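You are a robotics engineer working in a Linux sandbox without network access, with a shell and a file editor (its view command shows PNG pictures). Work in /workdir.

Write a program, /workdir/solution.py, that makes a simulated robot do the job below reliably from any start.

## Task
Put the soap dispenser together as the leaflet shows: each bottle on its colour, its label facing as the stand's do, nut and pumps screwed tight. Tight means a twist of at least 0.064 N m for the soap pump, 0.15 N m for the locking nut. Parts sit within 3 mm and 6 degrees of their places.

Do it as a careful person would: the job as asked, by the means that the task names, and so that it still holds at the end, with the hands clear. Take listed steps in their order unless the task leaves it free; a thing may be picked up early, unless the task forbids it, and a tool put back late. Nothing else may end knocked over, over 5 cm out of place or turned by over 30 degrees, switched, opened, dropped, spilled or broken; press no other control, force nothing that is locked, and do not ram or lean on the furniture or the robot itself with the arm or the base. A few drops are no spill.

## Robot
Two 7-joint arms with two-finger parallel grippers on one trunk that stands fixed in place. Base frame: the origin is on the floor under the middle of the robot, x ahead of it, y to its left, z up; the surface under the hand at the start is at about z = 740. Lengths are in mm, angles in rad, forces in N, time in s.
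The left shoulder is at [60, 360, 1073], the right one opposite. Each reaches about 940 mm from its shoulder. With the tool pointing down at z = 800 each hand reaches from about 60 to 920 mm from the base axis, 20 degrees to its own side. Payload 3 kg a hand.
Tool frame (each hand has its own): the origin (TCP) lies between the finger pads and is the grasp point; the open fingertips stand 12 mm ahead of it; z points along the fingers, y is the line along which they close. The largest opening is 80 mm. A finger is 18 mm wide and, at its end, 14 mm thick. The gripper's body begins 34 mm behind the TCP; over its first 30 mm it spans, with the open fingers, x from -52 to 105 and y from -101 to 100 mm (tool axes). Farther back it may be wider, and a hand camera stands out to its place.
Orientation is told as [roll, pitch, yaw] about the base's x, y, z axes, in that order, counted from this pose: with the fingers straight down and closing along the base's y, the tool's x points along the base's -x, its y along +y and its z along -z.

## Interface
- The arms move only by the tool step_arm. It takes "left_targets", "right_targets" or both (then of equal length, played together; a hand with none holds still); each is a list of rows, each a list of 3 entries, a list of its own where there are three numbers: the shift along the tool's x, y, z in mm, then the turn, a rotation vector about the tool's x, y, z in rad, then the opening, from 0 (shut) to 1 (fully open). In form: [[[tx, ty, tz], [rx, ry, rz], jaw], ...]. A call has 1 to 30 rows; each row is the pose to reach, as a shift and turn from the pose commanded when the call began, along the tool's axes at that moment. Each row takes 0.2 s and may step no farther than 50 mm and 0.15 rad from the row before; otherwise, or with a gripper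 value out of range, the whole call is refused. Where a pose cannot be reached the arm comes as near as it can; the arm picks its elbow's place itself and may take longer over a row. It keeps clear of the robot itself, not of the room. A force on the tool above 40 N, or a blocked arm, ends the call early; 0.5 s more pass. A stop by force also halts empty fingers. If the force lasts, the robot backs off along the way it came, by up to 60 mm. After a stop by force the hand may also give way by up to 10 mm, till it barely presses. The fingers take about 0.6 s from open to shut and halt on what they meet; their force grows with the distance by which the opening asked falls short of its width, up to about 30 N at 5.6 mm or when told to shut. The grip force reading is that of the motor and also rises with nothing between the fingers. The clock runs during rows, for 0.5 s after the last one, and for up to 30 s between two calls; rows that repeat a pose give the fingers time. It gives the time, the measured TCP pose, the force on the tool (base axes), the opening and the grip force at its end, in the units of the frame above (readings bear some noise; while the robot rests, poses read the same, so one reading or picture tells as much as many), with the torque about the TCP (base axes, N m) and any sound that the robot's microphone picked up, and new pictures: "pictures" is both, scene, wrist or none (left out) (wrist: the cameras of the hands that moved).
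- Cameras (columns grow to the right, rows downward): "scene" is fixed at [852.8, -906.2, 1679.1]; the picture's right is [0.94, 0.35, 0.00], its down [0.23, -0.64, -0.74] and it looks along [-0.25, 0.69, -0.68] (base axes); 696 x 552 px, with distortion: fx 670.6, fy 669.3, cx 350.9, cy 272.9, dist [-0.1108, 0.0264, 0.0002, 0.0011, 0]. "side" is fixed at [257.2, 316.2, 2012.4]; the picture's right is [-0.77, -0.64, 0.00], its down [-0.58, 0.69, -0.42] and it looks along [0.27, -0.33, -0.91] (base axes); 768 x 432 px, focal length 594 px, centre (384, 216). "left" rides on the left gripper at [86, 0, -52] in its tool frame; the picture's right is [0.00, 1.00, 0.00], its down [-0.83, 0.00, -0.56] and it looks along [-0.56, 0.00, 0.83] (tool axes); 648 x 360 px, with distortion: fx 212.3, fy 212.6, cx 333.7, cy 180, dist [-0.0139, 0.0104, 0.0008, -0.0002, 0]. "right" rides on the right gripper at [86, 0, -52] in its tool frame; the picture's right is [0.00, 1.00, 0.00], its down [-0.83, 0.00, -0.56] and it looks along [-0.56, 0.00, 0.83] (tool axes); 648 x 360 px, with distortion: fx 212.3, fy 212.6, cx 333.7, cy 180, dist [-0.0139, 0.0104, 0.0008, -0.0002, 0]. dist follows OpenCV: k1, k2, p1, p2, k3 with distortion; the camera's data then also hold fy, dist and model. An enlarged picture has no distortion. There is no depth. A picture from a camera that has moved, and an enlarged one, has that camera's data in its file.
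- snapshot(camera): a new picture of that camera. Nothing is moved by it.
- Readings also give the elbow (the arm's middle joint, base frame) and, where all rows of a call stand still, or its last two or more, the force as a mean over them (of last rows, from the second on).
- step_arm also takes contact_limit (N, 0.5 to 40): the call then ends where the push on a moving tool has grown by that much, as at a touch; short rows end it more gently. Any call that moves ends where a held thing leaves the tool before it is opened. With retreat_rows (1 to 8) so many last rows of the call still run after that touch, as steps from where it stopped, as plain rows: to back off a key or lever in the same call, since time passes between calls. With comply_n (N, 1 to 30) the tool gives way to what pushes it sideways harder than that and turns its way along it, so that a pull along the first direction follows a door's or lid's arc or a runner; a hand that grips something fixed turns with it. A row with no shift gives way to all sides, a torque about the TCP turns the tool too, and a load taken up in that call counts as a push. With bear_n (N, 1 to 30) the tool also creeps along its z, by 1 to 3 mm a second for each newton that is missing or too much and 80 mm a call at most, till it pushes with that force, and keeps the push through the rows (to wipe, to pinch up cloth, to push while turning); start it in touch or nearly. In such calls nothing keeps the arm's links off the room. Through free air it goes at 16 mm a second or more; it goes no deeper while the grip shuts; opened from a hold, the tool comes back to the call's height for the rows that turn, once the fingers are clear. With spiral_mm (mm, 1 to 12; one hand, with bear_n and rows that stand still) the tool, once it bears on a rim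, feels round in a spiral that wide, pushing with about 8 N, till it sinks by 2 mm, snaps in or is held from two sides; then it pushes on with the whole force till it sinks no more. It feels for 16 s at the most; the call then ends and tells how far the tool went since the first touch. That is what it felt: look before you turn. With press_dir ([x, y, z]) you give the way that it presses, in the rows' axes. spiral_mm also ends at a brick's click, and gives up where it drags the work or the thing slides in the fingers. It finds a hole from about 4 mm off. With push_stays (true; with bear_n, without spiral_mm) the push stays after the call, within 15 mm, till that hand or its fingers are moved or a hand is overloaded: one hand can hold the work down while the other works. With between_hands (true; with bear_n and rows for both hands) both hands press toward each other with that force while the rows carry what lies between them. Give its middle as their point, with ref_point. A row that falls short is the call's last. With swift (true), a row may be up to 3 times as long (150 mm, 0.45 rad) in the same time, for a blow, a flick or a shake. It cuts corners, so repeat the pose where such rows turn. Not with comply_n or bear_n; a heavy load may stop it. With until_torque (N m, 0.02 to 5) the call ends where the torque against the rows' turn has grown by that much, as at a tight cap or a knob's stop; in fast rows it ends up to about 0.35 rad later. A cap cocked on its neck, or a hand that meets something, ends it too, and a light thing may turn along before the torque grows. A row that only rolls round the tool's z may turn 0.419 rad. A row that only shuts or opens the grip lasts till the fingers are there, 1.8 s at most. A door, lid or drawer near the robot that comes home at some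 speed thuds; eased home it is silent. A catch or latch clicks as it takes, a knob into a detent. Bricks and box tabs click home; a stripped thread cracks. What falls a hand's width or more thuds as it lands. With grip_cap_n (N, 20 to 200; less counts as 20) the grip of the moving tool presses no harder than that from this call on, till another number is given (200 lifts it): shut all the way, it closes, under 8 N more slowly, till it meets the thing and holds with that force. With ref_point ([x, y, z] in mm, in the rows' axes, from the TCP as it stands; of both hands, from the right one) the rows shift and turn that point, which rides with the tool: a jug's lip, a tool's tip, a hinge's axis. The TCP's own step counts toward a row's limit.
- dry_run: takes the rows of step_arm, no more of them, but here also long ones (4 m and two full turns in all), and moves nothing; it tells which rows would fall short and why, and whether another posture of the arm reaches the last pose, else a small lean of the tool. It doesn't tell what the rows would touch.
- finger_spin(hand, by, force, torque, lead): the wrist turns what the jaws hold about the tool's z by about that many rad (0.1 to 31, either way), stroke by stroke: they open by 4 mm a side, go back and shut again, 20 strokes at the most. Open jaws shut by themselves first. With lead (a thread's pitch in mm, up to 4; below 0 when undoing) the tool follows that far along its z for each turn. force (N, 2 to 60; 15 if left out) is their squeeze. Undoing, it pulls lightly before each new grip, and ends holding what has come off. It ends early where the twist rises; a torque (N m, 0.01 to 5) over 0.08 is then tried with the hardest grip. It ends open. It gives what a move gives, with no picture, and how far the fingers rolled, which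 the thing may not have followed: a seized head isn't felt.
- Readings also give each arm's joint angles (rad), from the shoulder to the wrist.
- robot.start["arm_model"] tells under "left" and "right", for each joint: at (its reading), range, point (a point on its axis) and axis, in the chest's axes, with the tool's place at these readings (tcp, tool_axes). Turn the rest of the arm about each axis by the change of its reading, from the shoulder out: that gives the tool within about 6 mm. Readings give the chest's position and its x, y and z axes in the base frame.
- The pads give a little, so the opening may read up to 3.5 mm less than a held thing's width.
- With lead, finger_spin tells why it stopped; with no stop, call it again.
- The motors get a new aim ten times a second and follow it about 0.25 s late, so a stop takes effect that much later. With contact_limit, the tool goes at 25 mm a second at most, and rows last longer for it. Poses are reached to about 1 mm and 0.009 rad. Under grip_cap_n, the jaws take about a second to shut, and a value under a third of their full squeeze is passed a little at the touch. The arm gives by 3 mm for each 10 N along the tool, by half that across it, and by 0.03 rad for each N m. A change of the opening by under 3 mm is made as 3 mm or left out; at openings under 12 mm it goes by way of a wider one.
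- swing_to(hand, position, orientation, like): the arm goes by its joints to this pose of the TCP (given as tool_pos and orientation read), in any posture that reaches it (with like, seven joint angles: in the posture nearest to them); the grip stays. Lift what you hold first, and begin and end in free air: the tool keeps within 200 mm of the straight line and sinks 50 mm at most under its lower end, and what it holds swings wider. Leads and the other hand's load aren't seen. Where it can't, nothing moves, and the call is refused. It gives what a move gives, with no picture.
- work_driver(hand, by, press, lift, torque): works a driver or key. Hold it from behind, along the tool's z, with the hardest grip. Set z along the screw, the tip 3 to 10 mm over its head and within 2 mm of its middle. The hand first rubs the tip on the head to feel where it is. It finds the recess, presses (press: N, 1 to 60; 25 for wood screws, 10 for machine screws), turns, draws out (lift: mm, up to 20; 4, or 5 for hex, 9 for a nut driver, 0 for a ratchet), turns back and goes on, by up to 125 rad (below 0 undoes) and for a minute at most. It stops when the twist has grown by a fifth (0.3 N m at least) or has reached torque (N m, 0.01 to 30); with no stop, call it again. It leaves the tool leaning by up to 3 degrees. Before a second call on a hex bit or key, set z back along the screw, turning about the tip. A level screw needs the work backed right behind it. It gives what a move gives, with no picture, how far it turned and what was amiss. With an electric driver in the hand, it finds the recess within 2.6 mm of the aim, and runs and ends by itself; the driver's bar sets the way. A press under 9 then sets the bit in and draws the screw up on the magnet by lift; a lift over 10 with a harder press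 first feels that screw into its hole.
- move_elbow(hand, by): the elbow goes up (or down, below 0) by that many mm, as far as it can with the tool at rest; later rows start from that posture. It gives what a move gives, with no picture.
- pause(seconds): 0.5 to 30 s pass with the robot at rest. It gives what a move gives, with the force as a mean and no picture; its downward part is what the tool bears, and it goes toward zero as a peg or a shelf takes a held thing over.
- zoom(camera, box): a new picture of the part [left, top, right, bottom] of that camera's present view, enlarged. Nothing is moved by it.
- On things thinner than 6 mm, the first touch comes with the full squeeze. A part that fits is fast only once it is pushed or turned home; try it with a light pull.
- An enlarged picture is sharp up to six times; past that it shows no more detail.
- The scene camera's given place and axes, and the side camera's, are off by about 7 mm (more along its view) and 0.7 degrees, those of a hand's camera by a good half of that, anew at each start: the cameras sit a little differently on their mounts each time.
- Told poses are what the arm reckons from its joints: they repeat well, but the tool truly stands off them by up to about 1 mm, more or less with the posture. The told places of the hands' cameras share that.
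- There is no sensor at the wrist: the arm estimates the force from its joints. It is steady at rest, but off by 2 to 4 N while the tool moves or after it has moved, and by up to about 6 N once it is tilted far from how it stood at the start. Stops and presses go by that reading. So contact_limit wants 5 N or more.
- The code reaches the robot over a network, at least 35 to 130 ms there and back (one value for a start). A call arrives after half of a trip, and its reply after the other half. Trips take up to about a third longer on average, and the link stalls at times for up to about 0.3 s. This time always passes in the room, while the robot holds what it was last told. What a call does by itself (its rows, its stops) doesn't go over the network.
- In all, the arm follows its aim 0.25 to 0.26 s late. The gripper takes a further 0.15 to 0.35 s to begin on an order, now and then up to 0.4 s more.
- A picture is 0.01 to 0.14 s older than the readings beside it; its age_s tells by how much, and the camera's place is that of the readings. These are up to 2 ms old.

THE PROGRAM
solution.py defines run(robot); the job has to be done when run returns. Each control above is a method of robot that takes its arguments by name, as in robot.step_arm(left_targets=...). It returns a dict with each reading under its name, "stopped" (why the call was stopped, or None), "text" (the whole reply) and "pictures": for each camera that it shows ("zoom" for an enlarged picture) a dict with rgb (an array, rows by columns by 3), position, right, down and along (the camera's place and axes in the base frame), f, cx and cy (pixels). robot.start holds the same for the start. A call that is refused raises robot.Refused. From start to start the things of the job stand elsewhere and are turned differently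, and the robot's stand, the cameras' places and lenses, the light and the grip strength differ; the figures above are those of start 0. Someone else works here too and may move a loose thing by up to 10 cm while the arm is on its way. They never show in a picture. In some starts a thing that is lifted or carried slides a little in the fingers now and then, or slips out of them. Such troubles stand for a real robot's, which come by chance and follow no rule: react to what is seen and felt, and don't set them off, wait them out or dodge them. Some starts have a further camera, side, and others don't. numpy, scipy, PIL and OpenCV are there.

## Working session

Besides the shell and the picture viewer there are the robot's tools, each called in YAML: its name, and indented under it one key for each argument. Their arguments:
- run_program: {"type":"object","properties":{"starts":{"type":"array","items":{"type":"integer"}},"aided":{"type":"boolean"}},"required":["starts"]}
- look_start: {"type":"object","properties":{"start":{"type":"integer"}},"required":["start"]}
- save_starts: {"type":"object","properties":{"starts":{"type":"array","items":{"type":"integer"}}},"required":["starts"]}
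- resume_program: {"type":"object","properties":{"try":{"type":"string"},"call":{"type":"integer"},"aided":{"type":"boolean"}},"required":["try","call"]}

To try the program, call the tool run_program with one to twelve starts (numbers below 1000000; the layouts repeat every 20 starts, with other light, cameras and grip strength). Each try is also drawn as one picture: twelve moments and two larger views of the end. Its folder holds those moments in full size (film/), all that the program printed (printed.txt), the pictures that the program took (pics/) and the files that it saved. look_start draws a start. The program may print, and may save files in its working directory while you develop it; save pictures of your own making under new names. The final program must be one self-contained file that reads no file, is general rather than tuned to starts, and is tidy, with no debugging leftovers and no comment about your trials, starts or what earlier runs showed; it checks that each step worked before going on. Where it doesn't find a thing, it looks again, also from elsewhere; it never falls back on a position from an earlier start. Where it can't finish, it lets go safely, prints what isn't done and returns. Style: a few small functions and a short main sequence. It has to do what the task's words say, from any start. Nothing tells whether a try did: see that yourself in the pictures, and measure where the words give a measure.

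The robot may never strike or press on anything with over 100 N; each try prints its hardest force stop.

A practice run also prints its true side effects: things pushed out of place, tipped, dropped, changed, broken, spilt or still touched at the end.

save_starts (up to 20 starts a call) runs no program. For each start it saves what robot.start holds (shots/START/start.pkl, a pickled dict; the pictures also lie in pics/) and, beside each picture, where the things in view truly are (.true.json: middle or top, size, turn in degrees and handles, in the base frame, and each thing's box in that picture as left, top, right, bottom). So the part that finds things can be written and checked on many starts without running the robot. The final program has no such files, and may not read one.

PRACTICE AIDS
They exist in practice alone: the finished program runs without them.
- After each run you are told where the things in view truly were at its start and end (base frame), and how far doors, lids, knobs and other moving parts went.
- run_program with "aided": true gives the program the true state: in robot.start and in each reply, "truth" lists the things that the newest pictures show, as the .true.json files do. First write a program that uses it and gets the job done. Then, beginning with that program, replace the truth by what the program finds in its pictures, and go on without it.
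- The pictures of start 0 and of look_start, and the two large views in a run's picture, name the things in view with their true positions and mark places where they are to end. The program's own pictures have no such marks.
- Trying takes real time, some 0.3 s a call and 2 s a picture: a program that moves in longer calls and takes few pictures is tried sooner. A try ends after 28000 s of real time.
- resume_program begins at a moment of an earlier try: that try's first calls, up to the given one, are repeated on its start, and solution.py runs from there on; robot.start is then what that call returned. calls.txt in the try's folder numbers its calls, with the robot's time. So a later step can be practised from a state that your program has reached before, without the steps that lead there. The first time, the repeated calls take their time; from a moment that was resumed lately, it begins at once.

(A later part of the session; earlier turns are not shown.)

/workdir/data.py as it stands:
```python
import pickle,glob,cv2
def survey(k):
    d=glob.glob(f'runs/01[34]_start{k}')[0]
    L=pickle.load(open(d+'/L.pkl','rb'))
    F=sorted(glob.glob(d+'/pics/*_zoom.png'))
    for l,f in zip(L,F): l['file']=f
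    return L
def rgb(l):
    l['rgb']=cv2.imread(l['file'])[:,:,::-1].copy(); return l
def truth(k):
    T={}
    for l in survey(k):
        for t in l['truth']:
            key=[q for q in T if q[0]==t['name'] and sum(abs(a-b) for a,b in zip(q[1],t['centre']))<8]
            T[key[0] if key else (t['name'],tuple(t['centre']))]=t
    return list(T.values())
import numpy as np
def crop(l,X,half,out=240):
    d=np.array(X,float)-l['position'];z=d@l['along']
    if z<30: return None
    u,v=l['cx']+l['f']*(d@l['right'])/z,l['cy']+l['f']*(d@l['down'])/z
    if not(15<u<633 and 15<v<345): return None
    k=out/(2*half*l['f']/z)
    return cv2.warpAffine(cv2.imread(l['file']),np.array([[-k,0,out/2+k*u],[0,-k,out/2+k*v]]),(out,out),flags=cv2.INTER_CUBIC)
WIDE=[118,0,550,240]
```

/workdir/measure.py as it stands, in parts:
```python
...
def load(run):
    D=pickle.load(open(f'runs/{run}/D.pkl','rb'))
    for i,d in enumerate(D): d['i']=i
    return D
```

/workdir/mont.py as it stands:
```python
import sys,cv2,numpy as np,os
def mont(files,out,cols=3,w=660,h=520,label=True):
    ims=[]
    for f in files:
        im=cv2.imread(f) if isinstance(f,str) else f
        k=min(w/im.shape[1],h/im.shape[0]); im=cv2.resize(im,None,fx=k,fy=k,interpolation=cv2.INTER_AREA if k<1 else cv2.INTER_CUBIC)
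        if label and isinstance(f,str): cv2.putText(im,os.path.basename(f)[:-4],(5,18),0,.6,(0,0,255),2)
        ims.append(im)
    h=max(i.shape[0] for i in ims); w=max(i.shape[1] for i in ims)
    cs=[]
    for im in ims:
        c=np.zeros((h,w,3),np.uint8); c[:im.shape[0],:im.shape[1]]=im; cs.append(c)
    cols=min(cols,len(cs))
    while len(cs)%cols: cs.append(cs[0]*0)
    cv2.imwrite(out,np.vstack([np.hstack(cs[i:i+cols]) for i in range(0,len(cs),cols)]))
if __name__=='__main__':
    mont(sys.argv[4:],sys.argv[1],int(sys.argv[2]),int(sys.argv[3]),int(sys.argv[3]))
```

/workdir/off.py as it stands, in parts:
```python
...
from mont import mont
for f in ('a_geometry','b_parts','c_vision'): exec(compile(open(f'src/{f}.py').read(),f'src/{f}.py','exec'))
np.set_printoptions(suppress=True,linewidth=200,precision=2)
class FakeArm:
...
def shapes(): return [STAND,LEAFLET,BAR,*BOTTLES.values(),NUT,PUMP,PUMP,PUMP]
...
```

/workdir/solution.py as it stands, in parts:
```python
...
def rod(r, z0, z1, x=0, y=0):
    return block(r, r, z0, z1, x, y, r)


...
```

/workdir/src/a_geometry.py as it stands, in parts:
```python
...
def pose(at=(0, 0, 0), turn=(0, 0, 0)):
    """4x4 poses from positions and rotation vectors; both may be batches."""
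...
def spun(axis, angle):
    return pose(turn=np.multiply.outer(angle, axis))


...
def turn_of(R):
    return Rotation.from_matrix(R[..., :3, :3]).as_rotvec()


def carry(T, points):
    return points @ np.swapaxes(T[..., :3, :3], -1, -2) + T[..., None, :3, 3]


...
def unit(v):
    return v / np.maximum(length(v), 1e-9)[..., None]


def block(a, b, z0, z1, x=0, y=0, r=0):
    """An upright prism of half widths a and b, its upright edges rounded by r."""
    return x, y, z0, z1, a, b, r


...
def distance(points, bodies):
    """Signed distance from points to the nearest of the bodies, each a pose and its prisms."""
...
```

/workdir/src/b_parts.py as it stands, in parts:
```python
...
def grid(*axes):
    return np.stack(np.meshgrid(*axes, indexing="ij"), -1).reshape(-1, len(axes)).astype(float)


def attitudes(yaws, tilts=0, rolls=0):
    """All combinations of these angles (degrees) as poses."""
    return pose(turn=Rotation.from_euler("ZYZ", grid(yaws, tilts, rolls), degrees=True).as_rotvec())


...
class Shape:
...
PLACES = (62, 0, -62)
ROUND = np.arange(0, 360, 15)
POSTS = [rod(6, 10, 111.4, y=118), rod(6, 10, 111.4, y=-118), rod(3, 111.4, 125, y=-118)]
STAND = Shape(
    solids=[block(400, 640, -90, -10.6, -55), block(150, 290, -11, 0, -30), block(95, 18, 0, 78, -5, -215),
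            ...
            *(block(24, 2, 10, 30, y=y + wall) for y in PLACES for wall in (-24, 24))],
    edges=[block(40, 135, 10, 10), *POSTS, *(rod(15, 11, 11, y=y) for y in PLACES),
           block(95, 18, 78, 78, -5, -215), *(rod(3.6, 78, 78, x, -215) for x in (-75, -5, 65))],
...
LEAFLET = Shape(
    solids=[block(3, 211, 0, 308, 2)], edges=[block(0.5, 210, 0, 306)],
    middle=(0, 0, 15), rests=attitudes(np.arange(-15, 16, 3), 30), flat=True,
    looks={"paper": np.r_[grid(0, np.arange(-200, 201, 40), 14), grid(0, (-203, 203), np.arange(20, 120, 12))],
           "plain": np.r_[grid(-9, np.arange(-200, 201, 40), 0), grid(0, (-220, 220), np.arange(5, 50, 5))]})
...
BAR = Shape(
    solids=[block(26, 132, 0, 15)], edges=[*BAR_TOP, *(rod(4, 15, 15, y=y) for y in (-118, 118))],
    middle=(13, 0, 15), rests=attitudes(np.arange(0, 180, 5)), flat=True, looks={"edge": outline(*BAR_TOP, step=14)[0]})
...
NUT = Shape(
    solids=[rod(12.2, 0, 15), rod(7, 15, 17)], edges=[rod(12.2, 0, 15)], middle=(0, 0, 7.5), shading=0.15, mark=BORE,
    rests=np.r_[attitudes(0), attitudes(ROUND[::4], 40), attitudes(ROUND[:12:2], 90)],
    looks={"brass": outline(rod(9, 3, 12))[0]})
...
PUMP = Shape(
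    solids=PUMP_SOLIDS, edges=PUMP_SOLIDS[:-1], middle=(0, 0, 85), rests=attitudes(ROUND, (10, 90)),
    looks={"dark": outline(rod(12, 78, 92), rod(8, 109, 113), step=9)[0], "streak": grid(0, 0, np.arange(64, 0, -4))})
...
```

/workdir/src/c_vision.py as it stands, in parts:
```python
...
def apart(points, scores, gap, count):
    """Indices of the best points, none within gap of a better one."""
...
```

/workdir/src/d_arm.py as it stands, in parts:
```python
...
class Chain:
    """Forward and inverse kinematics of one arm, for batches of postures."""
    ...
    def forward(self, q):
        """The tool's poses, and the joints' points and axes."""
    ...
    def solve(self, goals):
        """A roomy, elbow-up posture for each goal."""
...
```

View /workdir/v/a.png

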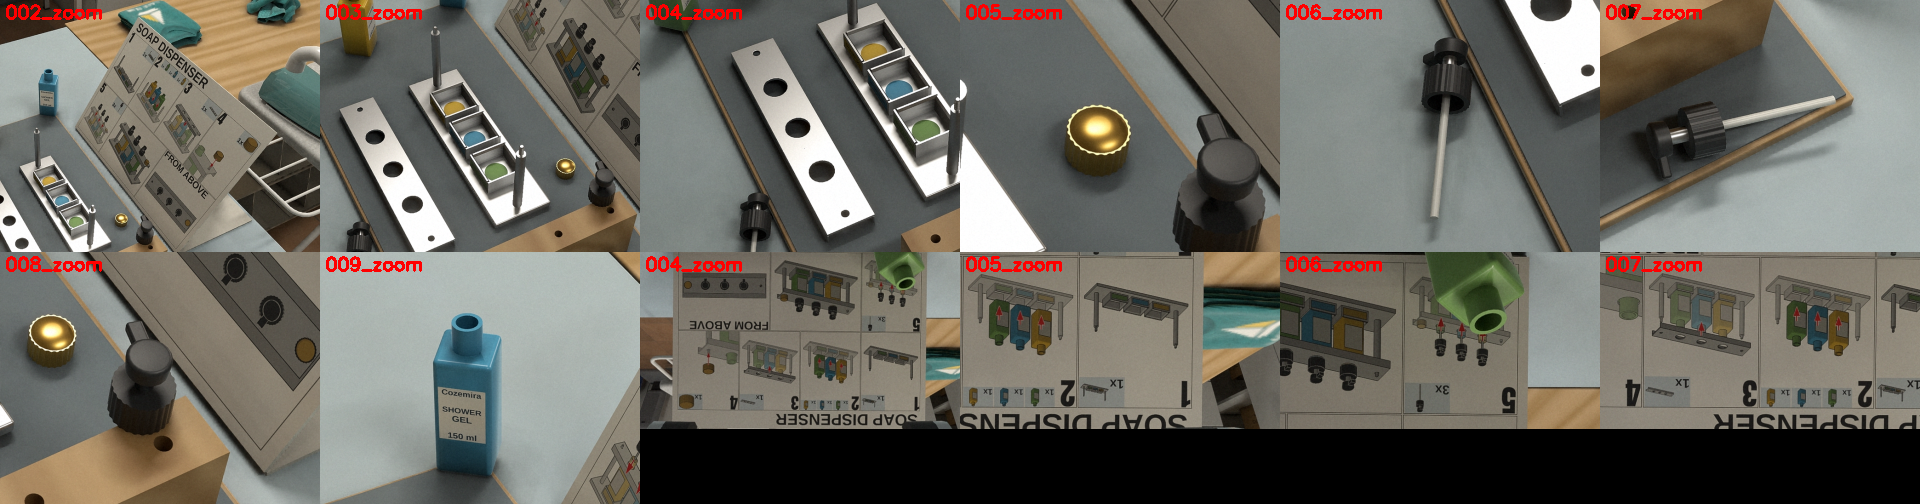

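```bash
cd /workdir && python3 - <<'E'
s=open('src/b_parts.py').read()
s=s.replace(s[s.index('STAND = Shape('):s.index('    edges=[block(40, 135, 10, 10)')],'''GROUND = [block(400, 640, -300, -10.6, -55), block(150, 290, -11, 0, -30)]
RACK = [block(95, 18, 0, 78, -5, -215)]
FRAME = [block(40, 135, 0, 10), rod(3, 111, 120, y=118), *POSTS, *(block(2, 88, 10, 30, x) for x in (-24, 24)),
         *(block(24, 2, 10, 30, y=y + wall) for y in PLACES for wall in (-24, 24))]
STAND = Shape(
    solids=GROUND + RACK + FRAME,
''')
s+='''
HAND = [block(20, 101, -108, -34), block(11, 15, -80, -45, -41), block(14, 12, -82, -48, 94), block(35, 12, -125, -66, 55),
        rod(44, -280, -107), block(24, 101, -150, -100)]


def fingers(opening):
    return [block(a, b, z0, z1, y=side * (opening / 2 + y)) for side in (-1, 1)
            for a, b, z0, z1, y in ((9, 7, -6, 12, 7), (9.5, 6, -16, -4, 13), (10.5, 9, -34, -15, 16))]
'''
open('src/b_parts.py','w').write(s)
E
cat > src/e_plan.py <<'E'


# ---------------------------------------------------------------- planning

CLEAR = 185     # height over the board that is above everything but the leaflet


def balls(prisms, small=2.0, step=7):
    """Balls (x, y, z, radius) that line prisms."""
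    found = []
    for x, y, z0, z1, a, b, r in prisms:
        half = np.array([a, b, (z1 - z0) / 2])
        radius = min(max(r, small), half.min())
        cells = grid(*(np.linspace(-1, 1, int(np.ceil(2 * h / max(step, radius))) + 1) for h in half - radius))
        centres = cells[abs(cells).max(1) == 1] * (half - radius) + (x, y, (z0 + z1) / 2)
        found.append(np.c_[centres, np.full(len(centres), radius)])
    return np.vstack(found)


FINGER_BALLS = balls(fingers(0), 1, 9)
HAND_BALLS = np.r_[FINGER_BALLS, balls([block(20, 101, -42, -34)], 4, 11), balls(HAND[1:3], 3, 14),
                   balls([HAND[0], *HAND[3:]], 20)]


def hand_balls(T, opening):
    """The centres of the hand's balls for batches of poses and openings."""
    side = np.sign(HAND_BALLS[:, 1]) * (np.arange(len(HAND_BALLS)) < len(FINGER_BALLS))
    return carry(T, HAND_BALLS[:, :3] + np.multiply.outer(opening, np.outer(side / 2, Y)))


def risk(centres, radii, bodies, rises=(0, 10, 22, 40, 70)):
    """A cost for each set of balls that grows as they near bodies on their way straight up; infinite if they touch."""
    cost, (x, y, z) = np.zeros(len(centres)), np.float32(np.moveaxis(centres, -1, 0)).copy()
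    reach = np.float32(radii + 15)
    for T, prisms in bodies:
        corners = carry(T, np.vstack([grid((u - a, u + a), (v - b, v + b), ends) for u, v, *ends, a, b, _ in prisms]))
        low, high, gap = corners.min(0), corners.max(0), np.full(len(centres), 15.0)
        sets, near = np.nonzero((x > low[0] - reach) & (x < high[0] + reach) & (y > low[1] - reach) & (y < high[1] + reach)
                                & (z < high[2] + reach) & (cost < np.inf)[:, None])
        for rise in rises:
            sets, near = sets[gap[sets] > 1], near[gap[sets] > 1]
            np.minimum.at(gap, sets, distance(centres[sets, near] + rise * Z, [(T, prisms)]) - radii[near])
        cost += np.where(gap > 1, (3 if prisms is GROUND else 10) * (1 / gap.clip(1) - 1 / 15), np.inf)
    return cost


def hand_risk(T, opening, bodies):
    opening, cost = np.broadcast_to(opening, len(T)), np.full(len(T), np.inf)
    downward = np.flatnonzero(T[:, 2, 2] < -0.25)
    for some in np.array_split(downward, len(downward) // 400 + 1):
        cost[some] = risk(hand_balls(T[some], opening[some]), HAND_BALLS[:, 3], bodies) + 2 * (1 + T[some, 2, 2])
    return cost


@dataclass
class Grip:
    T: np.ndarray       # the tool's pose in the part's frame
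    width: float
    cost: float
    firm: bool          # whether it holds the part truly enough to fit it

    @property
    def opening(self):
        return self.width + 9


def side_grips(height, width, back, spins, tilts, cost=0.0, firm=True, skews=0):
    """Grips across a part's axis, with the tool tilted away from that axis."""
    tools = pose(height * Z) @ attitudes(spins, np.add(tilts, 180), skews) @ pose(-back * Z)
    return [Grip(T, width, cost, firm) for T in tools]


def grips(shape, T):
    """All the ways to hold a part that has this pose."""
    up = T[2, :3]
    level = ROUND + np.degrees(np.arctan2(up[1], up[0]))
    slant = np.array([0, *np.outer((-1, 1), (20, 35, 45, 55, 65, 75, 90, 105, 120, 135)).ravel()])
    if shape is BAR:
        return [Grip(pose(y * Y) @ grip.T, 51.5, abs(y) / 10, True) for y in (0, -31, 31, -85, 85)
                for grip in side_grips(15, 0, 0, (90, 270), 0)]
    if shape is NUT:
        return side_grips(7.5, 24, 6.8, level, 0) + side_grips(7.5, 24, 6.8, level, slant[1:], 2)
    if shape is PUMP:
        collar = side_grips(85, 30, 4.5, level, 0) + side_grips(85, 30, 4.5, level, slant[1:], 1)
        if up[2] > 0.7:
            return collar
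        lengthwise = side_grips(95.5, 41, 17, level, (-90, 90), 3, False, 90)
        tube = [grip for height in (62, 45, 28, 12) for skews, cost in ((0, 6), ((-25, 25), 10))
                for grip in side_grips(height, 5, 6, level[[-1, 0, 1, 11, 12, 13]], slant[1:], cost - height / 20, False, skews)]
        return collar + lengthwise + tube
    return (side_grips(90, 42, 4, ROUND[::6], 0) + side_grips(78, 42, 4, ROUND[::6], slant[1:], 2)
            + side_grips(50, 42, 8, ROUND[::6], slant[1:], 4) + side_grips(20, 42, 8, ROUND[::6], slant[1:], 5)
            + side_grips(113, 22, 3, level, 0, 5))


@dataclass
class Move:
    arm: "Arm"
    grip: Grip
    goal: np.ndarray        # where the part is to stand
    postures: np.ndarray    # the arm's, as it takes the part and as it sets it down
    cost: float


def posture_cost(arm, q, room, bodies):
    """What speaks against postures: joints near their ends, or a forearm near something."""
    return np.where(room > 0.1, 0.6 / room.clip(0.1), np.inf) + risk(arm.chain.forearm(q), np.full(6, 75), bodies, [0])


def plan_move(part, goals, bodies, arms, fitting):
    """The cheapest way to take a part and set it at one of the goals, or None."""
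    options = [grip for grip in grips(part.shape, part.T) if grip.firm or not fitting]
    G, opening = np.array([grip.T for grip in options]), np.array([grip.opening for grip in options])
    taking = part.T @ G
    take = hand_risk(taking, opening, [*bodies, part.body]) + [grip.cost for grip in options] + 4 * abs(taking[:, 2, 1])
    best, chosen = None, np.argsort(take)[:min(40, np.isfinite(take).sum())]
    which, where = grid(chosen, range(len(goals))).astype(int).T
    cost = take[which] + hand_risk(goals[where] @ G[which], opening[which], bodies)
    pairs = np.argsort(cost)[:min(250, np.isfinite(cost).sum())]
    which, where, cost = which[pairs], where[pairs], cost[pairs]
    for goal in set(where):
        same = where == goal
        cost[same] += hand_risk(goals[goal] @ G[which[same]], opening[which[same]], [(goals[goal], part.shape.solids)]) / 2
    for arm in arms if len(pairs) else ():
        q, room = arm.chain.solve(np.r_[taking[which], goals[where] @ G[which]])
        ends = q.reshape(2, -1, 7)
        total = (cost + posture_cost(arm, q, room, bodies).reshape(2, -1).sum(0)
                 + 0.3 * abs(ends[0] - arm.joints).max(1) + 0.3 * abs(ends[0] - ends[1]).max(1))
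        if total.min() < (best.cost if best else np.inf):
            pair = total.argmin()
            best = Move(arm, options[which[pair]], goals[where[pair]], ends[:, pair], total[pair])
    return best


def resting_places(part, stand, bodies, upright):
    """Poses at free spots in front of the stand where a part may be set down, upright or lying."""
    attitude = pose()
    if not upright:
        attitude = pose(turn=turn_of(part.T))
        attitude = spun(unit(np.cross(Z, attitude[:3, 2] + 1e-3 * X)), np.arcsin(attitude[2, 2].clip(-1, 1))) @ attitude
    attitude = attitude @ pose(np.negative(part.shape.middle))
    spots = np.r_[grid(np.arange(-290, -249, 20), np.arange(-400, 401, 20), -10.6),
                  grid(np.arange(-240, 0, 20), (-420, -380, 380, 420), -10.6), grid(-110, np.arange(-220, 221, 20), 0)]
    spots = carry(stand, spots) - carry(attitude, part.shape.rims[0])[:, 2].min() * Z
    free = distance(spots, [body for body in bodies if body[1] is not GROUND])
    spots = spots[apart(spots, free.clip(0, 170) - abs(spots[:, 0] - 520) / 5 - abs(spots[:, 1]) / 20, 120, 4)]
    spots = spots[distance(spots, [body for body in bodies if body[1] is not GROUND]) > 70]
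    return (pose(spots)[:, None] @ attitudes(ROUND[::2]) @ attitude).reshape(-1, 4, 4)
E
cat >> src/d_arm.py <<'E'

    def forearm(self, q):
        """Points from the elbow to the wrist."""
        points = self.forward(q)[1]
        return np.linspace(points[:, 3], points[:, 4], 6, axis=1)
E
sed -i "s/for f in ('a_geometry','b_parts','c_vision')/for f in ('a_geometry','b_parts','c_vision','d_arm','e_plan')/" off.py
cat > t8.py <<'E'
from off import *
F=pickle.load(open('found.pkl','rb'))
class P:
    def __init__(s,n,shape,T): s.name,s.shape,s.T=n,shape,T
    @property
    def body(s): return s.T,s.shape.solids
def desc(m,p):
    if not m: return '--'
    return f'{m.arm.name[0]}{m.grip.width:.0f}/{np.degrees(np.arccos(-(p.T@m.grip.T)[2,2])):.0f}={m.cost:.0f}'
def one(k):
    st=pickle.load(open(f'shots/{k}/start.pkl','rb'));arms=[];t=time.time()
    for n in('left','right'):
        a=FakeArm(n);a.chain=Chain(st['arm_model'][n],pose(st['chest position']));a.joints=np.array(st[n+'_joint angles']);arms.append(a)
    S=F[k][0];parts=[P(n,s,T) for n,s,T in zip(['bar','ye','bl','gr','nut','p','p','p'],shapes()[2:],F[k][2:])]
    fixed=[(S,GROUND),(S,RACK),(S,FRAME),(F[k][1],LEAFLET.solids)]
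    goals=[S@pose([0,0,98.9])@attitudes((0,180))]+[S@pose([0,y,10.4])[None] for y in PLACES]+[S@pose([0,-118,120])@attitudes(ROUND)]+[S@pose([0,0,47.4])@attitudes(ROUND)]*3
    built=[(g[0],p.shape.solids) for g,p in zip(goals[:5],parts)]+[(S@pose([0,62,41.4]),PUMP.solids)];out=f'{k}'
    for i,(p,g) in enumerate(zip(parts,goals)):
        now=fixed+[q.body for q in parts if q is not p]
        late=now if 0<i<4 else fixed+(built[1:4] if i==0 else built[:4] if i==4 else built)+[q.body for q in parts[4+(i>4):] if q is not p]
        m=plan_move(p,g,late,arms,True);out+=f'|{p.name} {desc(m,p)}'
        if not m or m.cost>18:
            for B in [late,now][:1 if 0<i<4 else 2]:
                for up in (True,False)[i>4:]:
                    m=plan_move(p,resting_places(p,S,B,up),B,arms,False);out+=' '+desc(m,p)
                    if m: break
    print(out,round(time.time()-t),flush=True)
if __name__=='__main__':
    from multiprocessing import Pool
    Pool(2).map(one,[int(a) for a in sys.argv[1:]] or range(20),1)
E
python3 t8.py
```

```text
0|bar -- -- -- -- --|ye l42/0=6|bl l42/35=10|gr l42/0=5|nut r24/3=8|p -- r41/30=12 r41/30=12|p -- r41/30=11 r41/30=11|p r30/4=8 3
1|bar -- -- -- -- --|ye l42/0=5|bl -- l42/35=9|gr -- -- --|nut r24/2=8|p -- l30/0=6 l30/0=6|p -- r30/15=7 r30/15=7|p -- r41/15=10 r41/15=10 6
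2|bar l52/0=6|ye l42/0=5|bl l42/45=10|gr l42/0=7|nut -- -- -- -- --|p -- -- --|p -- -- --|p -- -- -- 4
4|bar -- -- -- -- --|ye l42/0=8|bl l42/0=4|gr l42/0=5|nut -- -- -- -- --|p -- r41/30=12 r41/30=12|p -- r41/1=15 r41/1=15|p -- l30/15=7 l30/15=7 5
3|bar -- -- -- -- --|ye l42/0=4|bl r42/0=4|gr l42/0=5|nut r24/2=7|p -- r30/0=6 r30/0=6|p -- l41/0=10 r41/15=11|p -- l30/0=8 r30/15=7 5
6|bar -- -- -- -- --|ye r42/0=4|bl l42/35=11|gr l42/0=5|nut l24/36=7|p -- r30/16=7 r30/16=7|p l30/16=17|p r30/5=7 3
5|bar l52/0=5|ye l42/26=13|bl l42/0=5|gr l42/0=4|nut l24/2=7|p -- r30/15=6 r30/15=7|p -- r41/15=11 r41/15=11|p -- r41/15=10 r41/15=10 5
7|bar -- -- -- -- --|ye l42/0=4|bl l42/0=4|gr l42/0=5|nut -- -- -- -- --|p -- r5/3=8 l5/3=8|p -- r41/15=11 r41/30=10|p r30/1=9 5
8|bar l52/0=5|ye l42/0=4|bl l42/0=5|gr r42/0=6|nut -- -- -- -- --|p -- r41/45=19 r41/45=20|p r30/1=7|p -- r5/15=10 r41/30=10 4
9|bar -- -- -- -- --|ye r42/16=11|bl l42/0=4|gr l42/1=5|nut l24/46=11|p -- -- l41/16=12|p -- r30/0=6 r30/15=6|p -- r5/0=8 r5/0=8 5
10|bar r52/0=5|ye l42/0=5|bl l42/0=5|gr l42/1=5|nut l24/35=7|p -- r41/30=11 r41/30=11|p -- r41/16=11 r41/16=11|p -- r41/15=10 r41/30=11 5
11|bar r52/0=6|ye l42/0=4|bl -- l42/26=9|gr l42/1=5|nut -- -- -- -- --|p -- -- l41/0=10|p -- r30/0=6 l30/0=6|p -- -- -- 4
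12|bar -- -- -- -- --|ye r42/0=5|bl -- l42/45=9|gr l42/0=6|nut -- -- -- -- --|p -- r5/0=8 r5/0=9|p -- -- --|p -- r41/15=10 r41/15=10 4
13|bar -- -- -- -- --|ye l42/46=12|bl l42/0=5|gr l42/1=4|nut -- -- -- -- --|p -- r41/2=10 r41/2=10|p r30/55=13|p -- r30/14=7 r30/14=6 4
14|bar -- -- -- -- --|ye l42/0=5|bl l42/0=5|gr l42/0=4|nut -- -- -- -- --|p -- -- l5/15=12|p -- r41/30=11 r41/30=11|p -- r41/15=10 r41/15=11 4
15|bar l52/0=14|ye l42/0=4|bl l42/1=4|gr l42/45=9|nut l24/32=7|p -- r30/0=6 r30/0=6|p -- r41/15=10 r41/15=10|p -- r30/17=8 r30/17=9 6
16|bar -- -- -- -- --|ye -- r42/36=9|bl l42/0=5|gr l42/55=11|nut -- -- -- -- --|p -- r41/0=10 r41/0=10|p -- l30/1=5 l30/1=5|p -- r5/0=8 r5/0=8 7
17|bar -- -- -- -- --|ye l42/0=4|bl r42/0=4|gr r42/0=6|nut r24/2=7|p -- r5/16=18 r5/18=29|p l30/54=9|p -- r41/30=10 r41/30=10 3
18|bar -- -- -- -- --|ye l42/0=5|bl r42/0=4|gr l42/1=4|nut -- -- -- -- --|p -- r41/60=14 r41/60=14|p r30/5=7|p -- -- -- 3
19|bar -- -- -- -- --|ye r42/35=10|bl l42/0=5|gr l42/0=6|nut l24/45=6|p -- -- l41/15=11|p -- l5/0=8 l5/0=8|p -- r41/15=10 r41/15=10 5
```

```bash
cd /workdir && python3 - <<'E'
from t8 import *
for k,i in((0,2),(13,6),(16,6)):
    S=F[k][0];sh=shapes()[i];T=F[k][i]
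    B=[(S,GROUND),(S,RACK),(S,FRAME),(T,sh.solids)]
    g=grips(sh,T)[:4];G=np.array([x.T for x in g]);o=np.array([x.opening for x in g])
    print(T[:3,3],T[2,2],[hand_risk(T@G,o,[b]) for b in B])
    st=pickle.load(open(f'shots/{k}/start.pkl','rb'));c=Chain(st['arm_model']['left'],pose(st['chest position']));print(c.solve(T@G)[1])
print(len(HAND_BALLS),len(FINGER_BALLS))
E
```

```text
[534.45 -40.09 751.6 ] 0.999989949293959 [array([0.68, 0.68, 0.67, 0.67]), array([0., 0., 0., 0.]), array([0., 0., 0., 0.]), array([1.71, 1.71, 1.71, 1.71])]
[0.32 1.03 0.27 0.99]
[458.95 -53.87 739.64] 0.9997626385774906 [array([inf, inf, inf, inf]), array([0., 0., 0., 0.]), array([0., 0., 0., 0.]), array([1.66, 1.69, 1.72, 1.75])]
[0.94 0.94 0.94 0.94]
[ 830.76 -108.93  751.32] 0.9991394593522812 [array([1.11, 1.32, 1.55, 1.78]), array([1.42, 5.09,  inf,  inf]), array([1.61, 0.94, 0.31, 0.  ]), array([1.66, 1.72, 1.78, 1.83])]
[-1. -1. -1. -1.]
401 172
```

```bash
cd /workdir && python3 - <<'E'
s=open('src/e_plan.py').read()
s=s.replace('''    firm: bool          # whether it holds the part truly enough to fit it
''','''    firm: bool          # whether it holds the part truly enough to fit it
    aside: float = 0    # how far the fingers slide the part as they shut
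''')
s=s.replace('''        return self.width + 9
''','''        return self.width + 9 + 2 * abs(self.aside)

    @property
    def taking(self):
        return self.T @ pose(self.aside * Y) if self.aside else self.T
''')
s=s[:s.index('def grips(')]+'''def grips(shape, T):
    """All the ways to hold a part that has this pose."""
    up = T[2, :3]
    level = ROUND + np.degrees(np.arctan2(up[1], up[0]))
    slant = np.outer((-1, 1), (20, 35, 45, 55, 65, 75, 90, 105, 115, 125, 135)).ravel()
    if shape is BAR:
        return [Grip(pose(y * Y) @ grip.T, 51.5, abs(y) / 10 + abs(aside) / 5, True, aside)
                for y in (0, -31, 31, -85, 85) for aside in (-9, 0, 9) for grip in side_grips(15.5, 0, 0, (90, 270), 0)]
    if shape is NUT:
        return (side_grips(7.5, 24, 7.5, level, 0) + side_grips(7.5, 24, 7.5, level, slant, 2)
                + side_grips(12, 24, 7.5, level, slant[abs(slant) < 40], 3))
    if shape is PUMP:
        collar = side_grips(85, 30, 4.5, level, 0) + side_grips(85, 30, 4.5, level, slant, 1)
        if up[2] > 0.7:
            return collar
        lengthwise = [grip for skew in (0, -15, 15, -28, 28) for grip in
                      side_grips(95.5, 41 + abs(skew) / 4, 16.5, level, (-90, 90), 3 + abs(skew) / 5, False, 90 + skew)]
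        tube = [grip for height in (63, 46, 28, 10) for skew in (0, -25, 25) for grip in
                side_grips(height, 5 + abs(skew) / 3, 8, level[::12], slant, 8 + abs(skew) / 6 - height / 20, False, skew)]
        return collar + lengthwise + tube
    return (side_grips(90, 42, 4, ROUND[::6], 0) + side_grips(113, 22, 3, level, 0, 5)
            + [grip for height in (78, 50, 20, 6) for grip in side_grips(height, 42, 4, ROUND[::6], slant, 6 - height / 20)])


'''+s[s.index('@dataclass\nclass Move'):]
s=s.replace("taking = part.T @ G\n","taking = part.T @ [grip.taking for grip in options]\n")
s=s.replace('''    best, chosen = None, np.argsort(take)[:min(40''','''    take[(goals[:, 2, :3] @ G[:, :3, 2].T).min(0, initial=0) > -0.25] = np.inf
    best, chosen = None, np.argsort(take)[:min(40''')
open('src/e_plan.py','w').write(s)
s=open('t8.py').read()
s=s.replace("    fixed=[","    for p in parts: p.T=pose(-min(0,distance(carry(p.T,p.shape.rims[0]),[(S,GROUND)]).min())*Z)@p.T\n    fixed=[")
s=s.replace("if not m or m.cost>18:","if not m or m.cost>20:")
open('t8.py','w').write(s)
E
python3 t8.py;python3 - <<'E'
from t8 import *
T=F[1][5];print(F[1][1][:3,3],carry(T,grid((-21,21),(-21,21),(0,100))).round())
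E
```

```text
0|bar r52/0=7|ye l42/0=6|bl l42/35=10|gr l42/0=5|nut r24/3=6|p -- r41/30=13 r41/30=14|p -- r41/30=12 r41/30=12|p r30/4=8 4
1|bar l52/0=7|ye l42/0=5|bl -- l42/35=9|gr -- -- --|nut l24/2=5|p -- l30/0=6 l30/0=6|p -- r30/15=6 r30/25=7|p -- r41/15=12 r41/15=12 6
2|bar l52/0=5|ye l42/0=5|bl l42/45=11|gr l42/0=7|nut -- -- -- -- --|p -- -- --|p -- -- r45/1=17|p -- -- -- 5
3|bar r52/0=7|ye l42/0=4|bl r42/0=4|gr l42/0=5|nut r24/2=6|p -- r30/0=6 r30/0=6|p -- l41/0=12 r41/15=12|p -- l30/0=8 r30/15=7 5
4|bar r52/0=7|ye l42/0=8|bl l42/0=4|gr l42/0=5|nut r24/17=8|p -- r48/1=13 r48/1=13|p -- r41/1=16 r41/1=17|p -- l30/25=7 l30/25=7 5
6|bar r52/0=7|ye r42/0=4|bl l42/35=11|gr l42/0=5|nut l24/36=7|p -- r30/16=7 r30/16=7|p l30/16=17|p r30/5=7 3
5|bar l52/0=5|ye l42/26=13|bl l42/0=5|gr l42/0=4|nut l24/2=6|p -- r30/15=6 r30/15=7|p -- r41/15=12 r41/15=13|p -- r41/15=12 r41/15=12 5
7|bar l52/0=7|ye l42/0=4|bl l42/0=4|gr l42/0=5|nut -- -- -- -- --|p -- r5/3=10 l5/3=10|p -- r41/15=12 r41/30=12|p r30/1=9 5
8|bar l52/0=5|ye l42/0=4|bl l42/0=5|gr r42/0=6|nut -- -- -- -- --|p -- r48/30=15 r48/30=15|p r30/1=7|p -- r41/30=12 r41/30=12 5
9|bar l52/0=7|ye r42/16=11|bl l42/0=4|gr l42/1=5|nut l24/46=11|p -- -- l41/16=13|p -- r30/0=6 r30/15=6|p -- r5/0=10 r5/0=10 5
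10|bar r52/0=5|ye l42/0=5|bl l42/0=5|gr l42/1=5|nut l24/35=6|p -- r41/30=12 r41/30=12|p -- r41/16=13 r41/16=13|p -- r41/15=12 r41/30=12 5
11|bar r52/0=5|ye l42/0=4|bl -- l42/26=9|gr l42/1=5|nut r24/22=9|p -- -- l41/0=12|p -- r30/0=6 l30/0=5|p -- -- -- 4
12|bar r52/0=7|ye r42/0=5|bl -- l42/45=9|gr l42/0=6|nut r24/21=9|p -- r30/35=10 r30/35=10|p -- -- r45/15=17|p -- r41/15=12 r41/15=12 5
13|bar l52/0=8|ye l42/46=12|bl l42/0=5|gr l42/1=4|nut l24/1=6|p -- r41/2=11 r41/2=11|p r30/55=13|p -- r30/14=7 r30/14=6 3
14|bar -- -- -- -- --|ye l42/0=5|bl l42/0=5|gr l42/0=4|nut l24/2=5|p -- r13/16=22 r13/1=16|p -- r41/30=13 r41/30=13|p -- r41/15=12 r41/15=12 5
15|bar l52/0=14|ye l42/0=4|bl l42/1=4|gr l42/45=10|nut l24/32=6|p -- r30/0=6 r30/0=6|p -- r41/15=12 r41/15=12|p -- r30/33=8 r30/33=8 5
17|bar -- -- -- -- --|ye l42/0=4|bl r42/0=4|gr r42/0=6|nut r24/2=5|p -- -- --|p l30/54=9|p -- r41/30=12 r41/30=12 3
16|bar l52/0=7|ye -- r42/36=9|bl l42/0=5|gr l42/55=11|nut -- -- -- -- --|p -- r41/0=11 r41/0=11|p -- l30/1=5 l30/1=5|p -- r30/35=10 r30/35=10 6
18|bar l52/0=7|ye l42/0=5|bl r42/0=4|gr l42/1=4|nut l24/1=6|p -- r48/15=14 r48/15=14|p r30/5=7|p -- r13/24=22 r13/24=22 4
19|bar l52/0=6|ye r42/35=11|bl l42/0=5|gr l42/0=6|nut l24/45=6|p -- -- l41/15=12|p -- l5/0=10 l5/0=10|p -- r41/15=12 r41/15=12 5
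[797.17 110.57 741.5 ] [[812. 341. 783.]
 [908. 313. 785.]
 [824. 382. 781.]
 [920. 353. 783.]
 [812. 339. 741.]
 [908. 311. 743.]
 [824. 379. 739.]
 [920. 351. 741.]]
```

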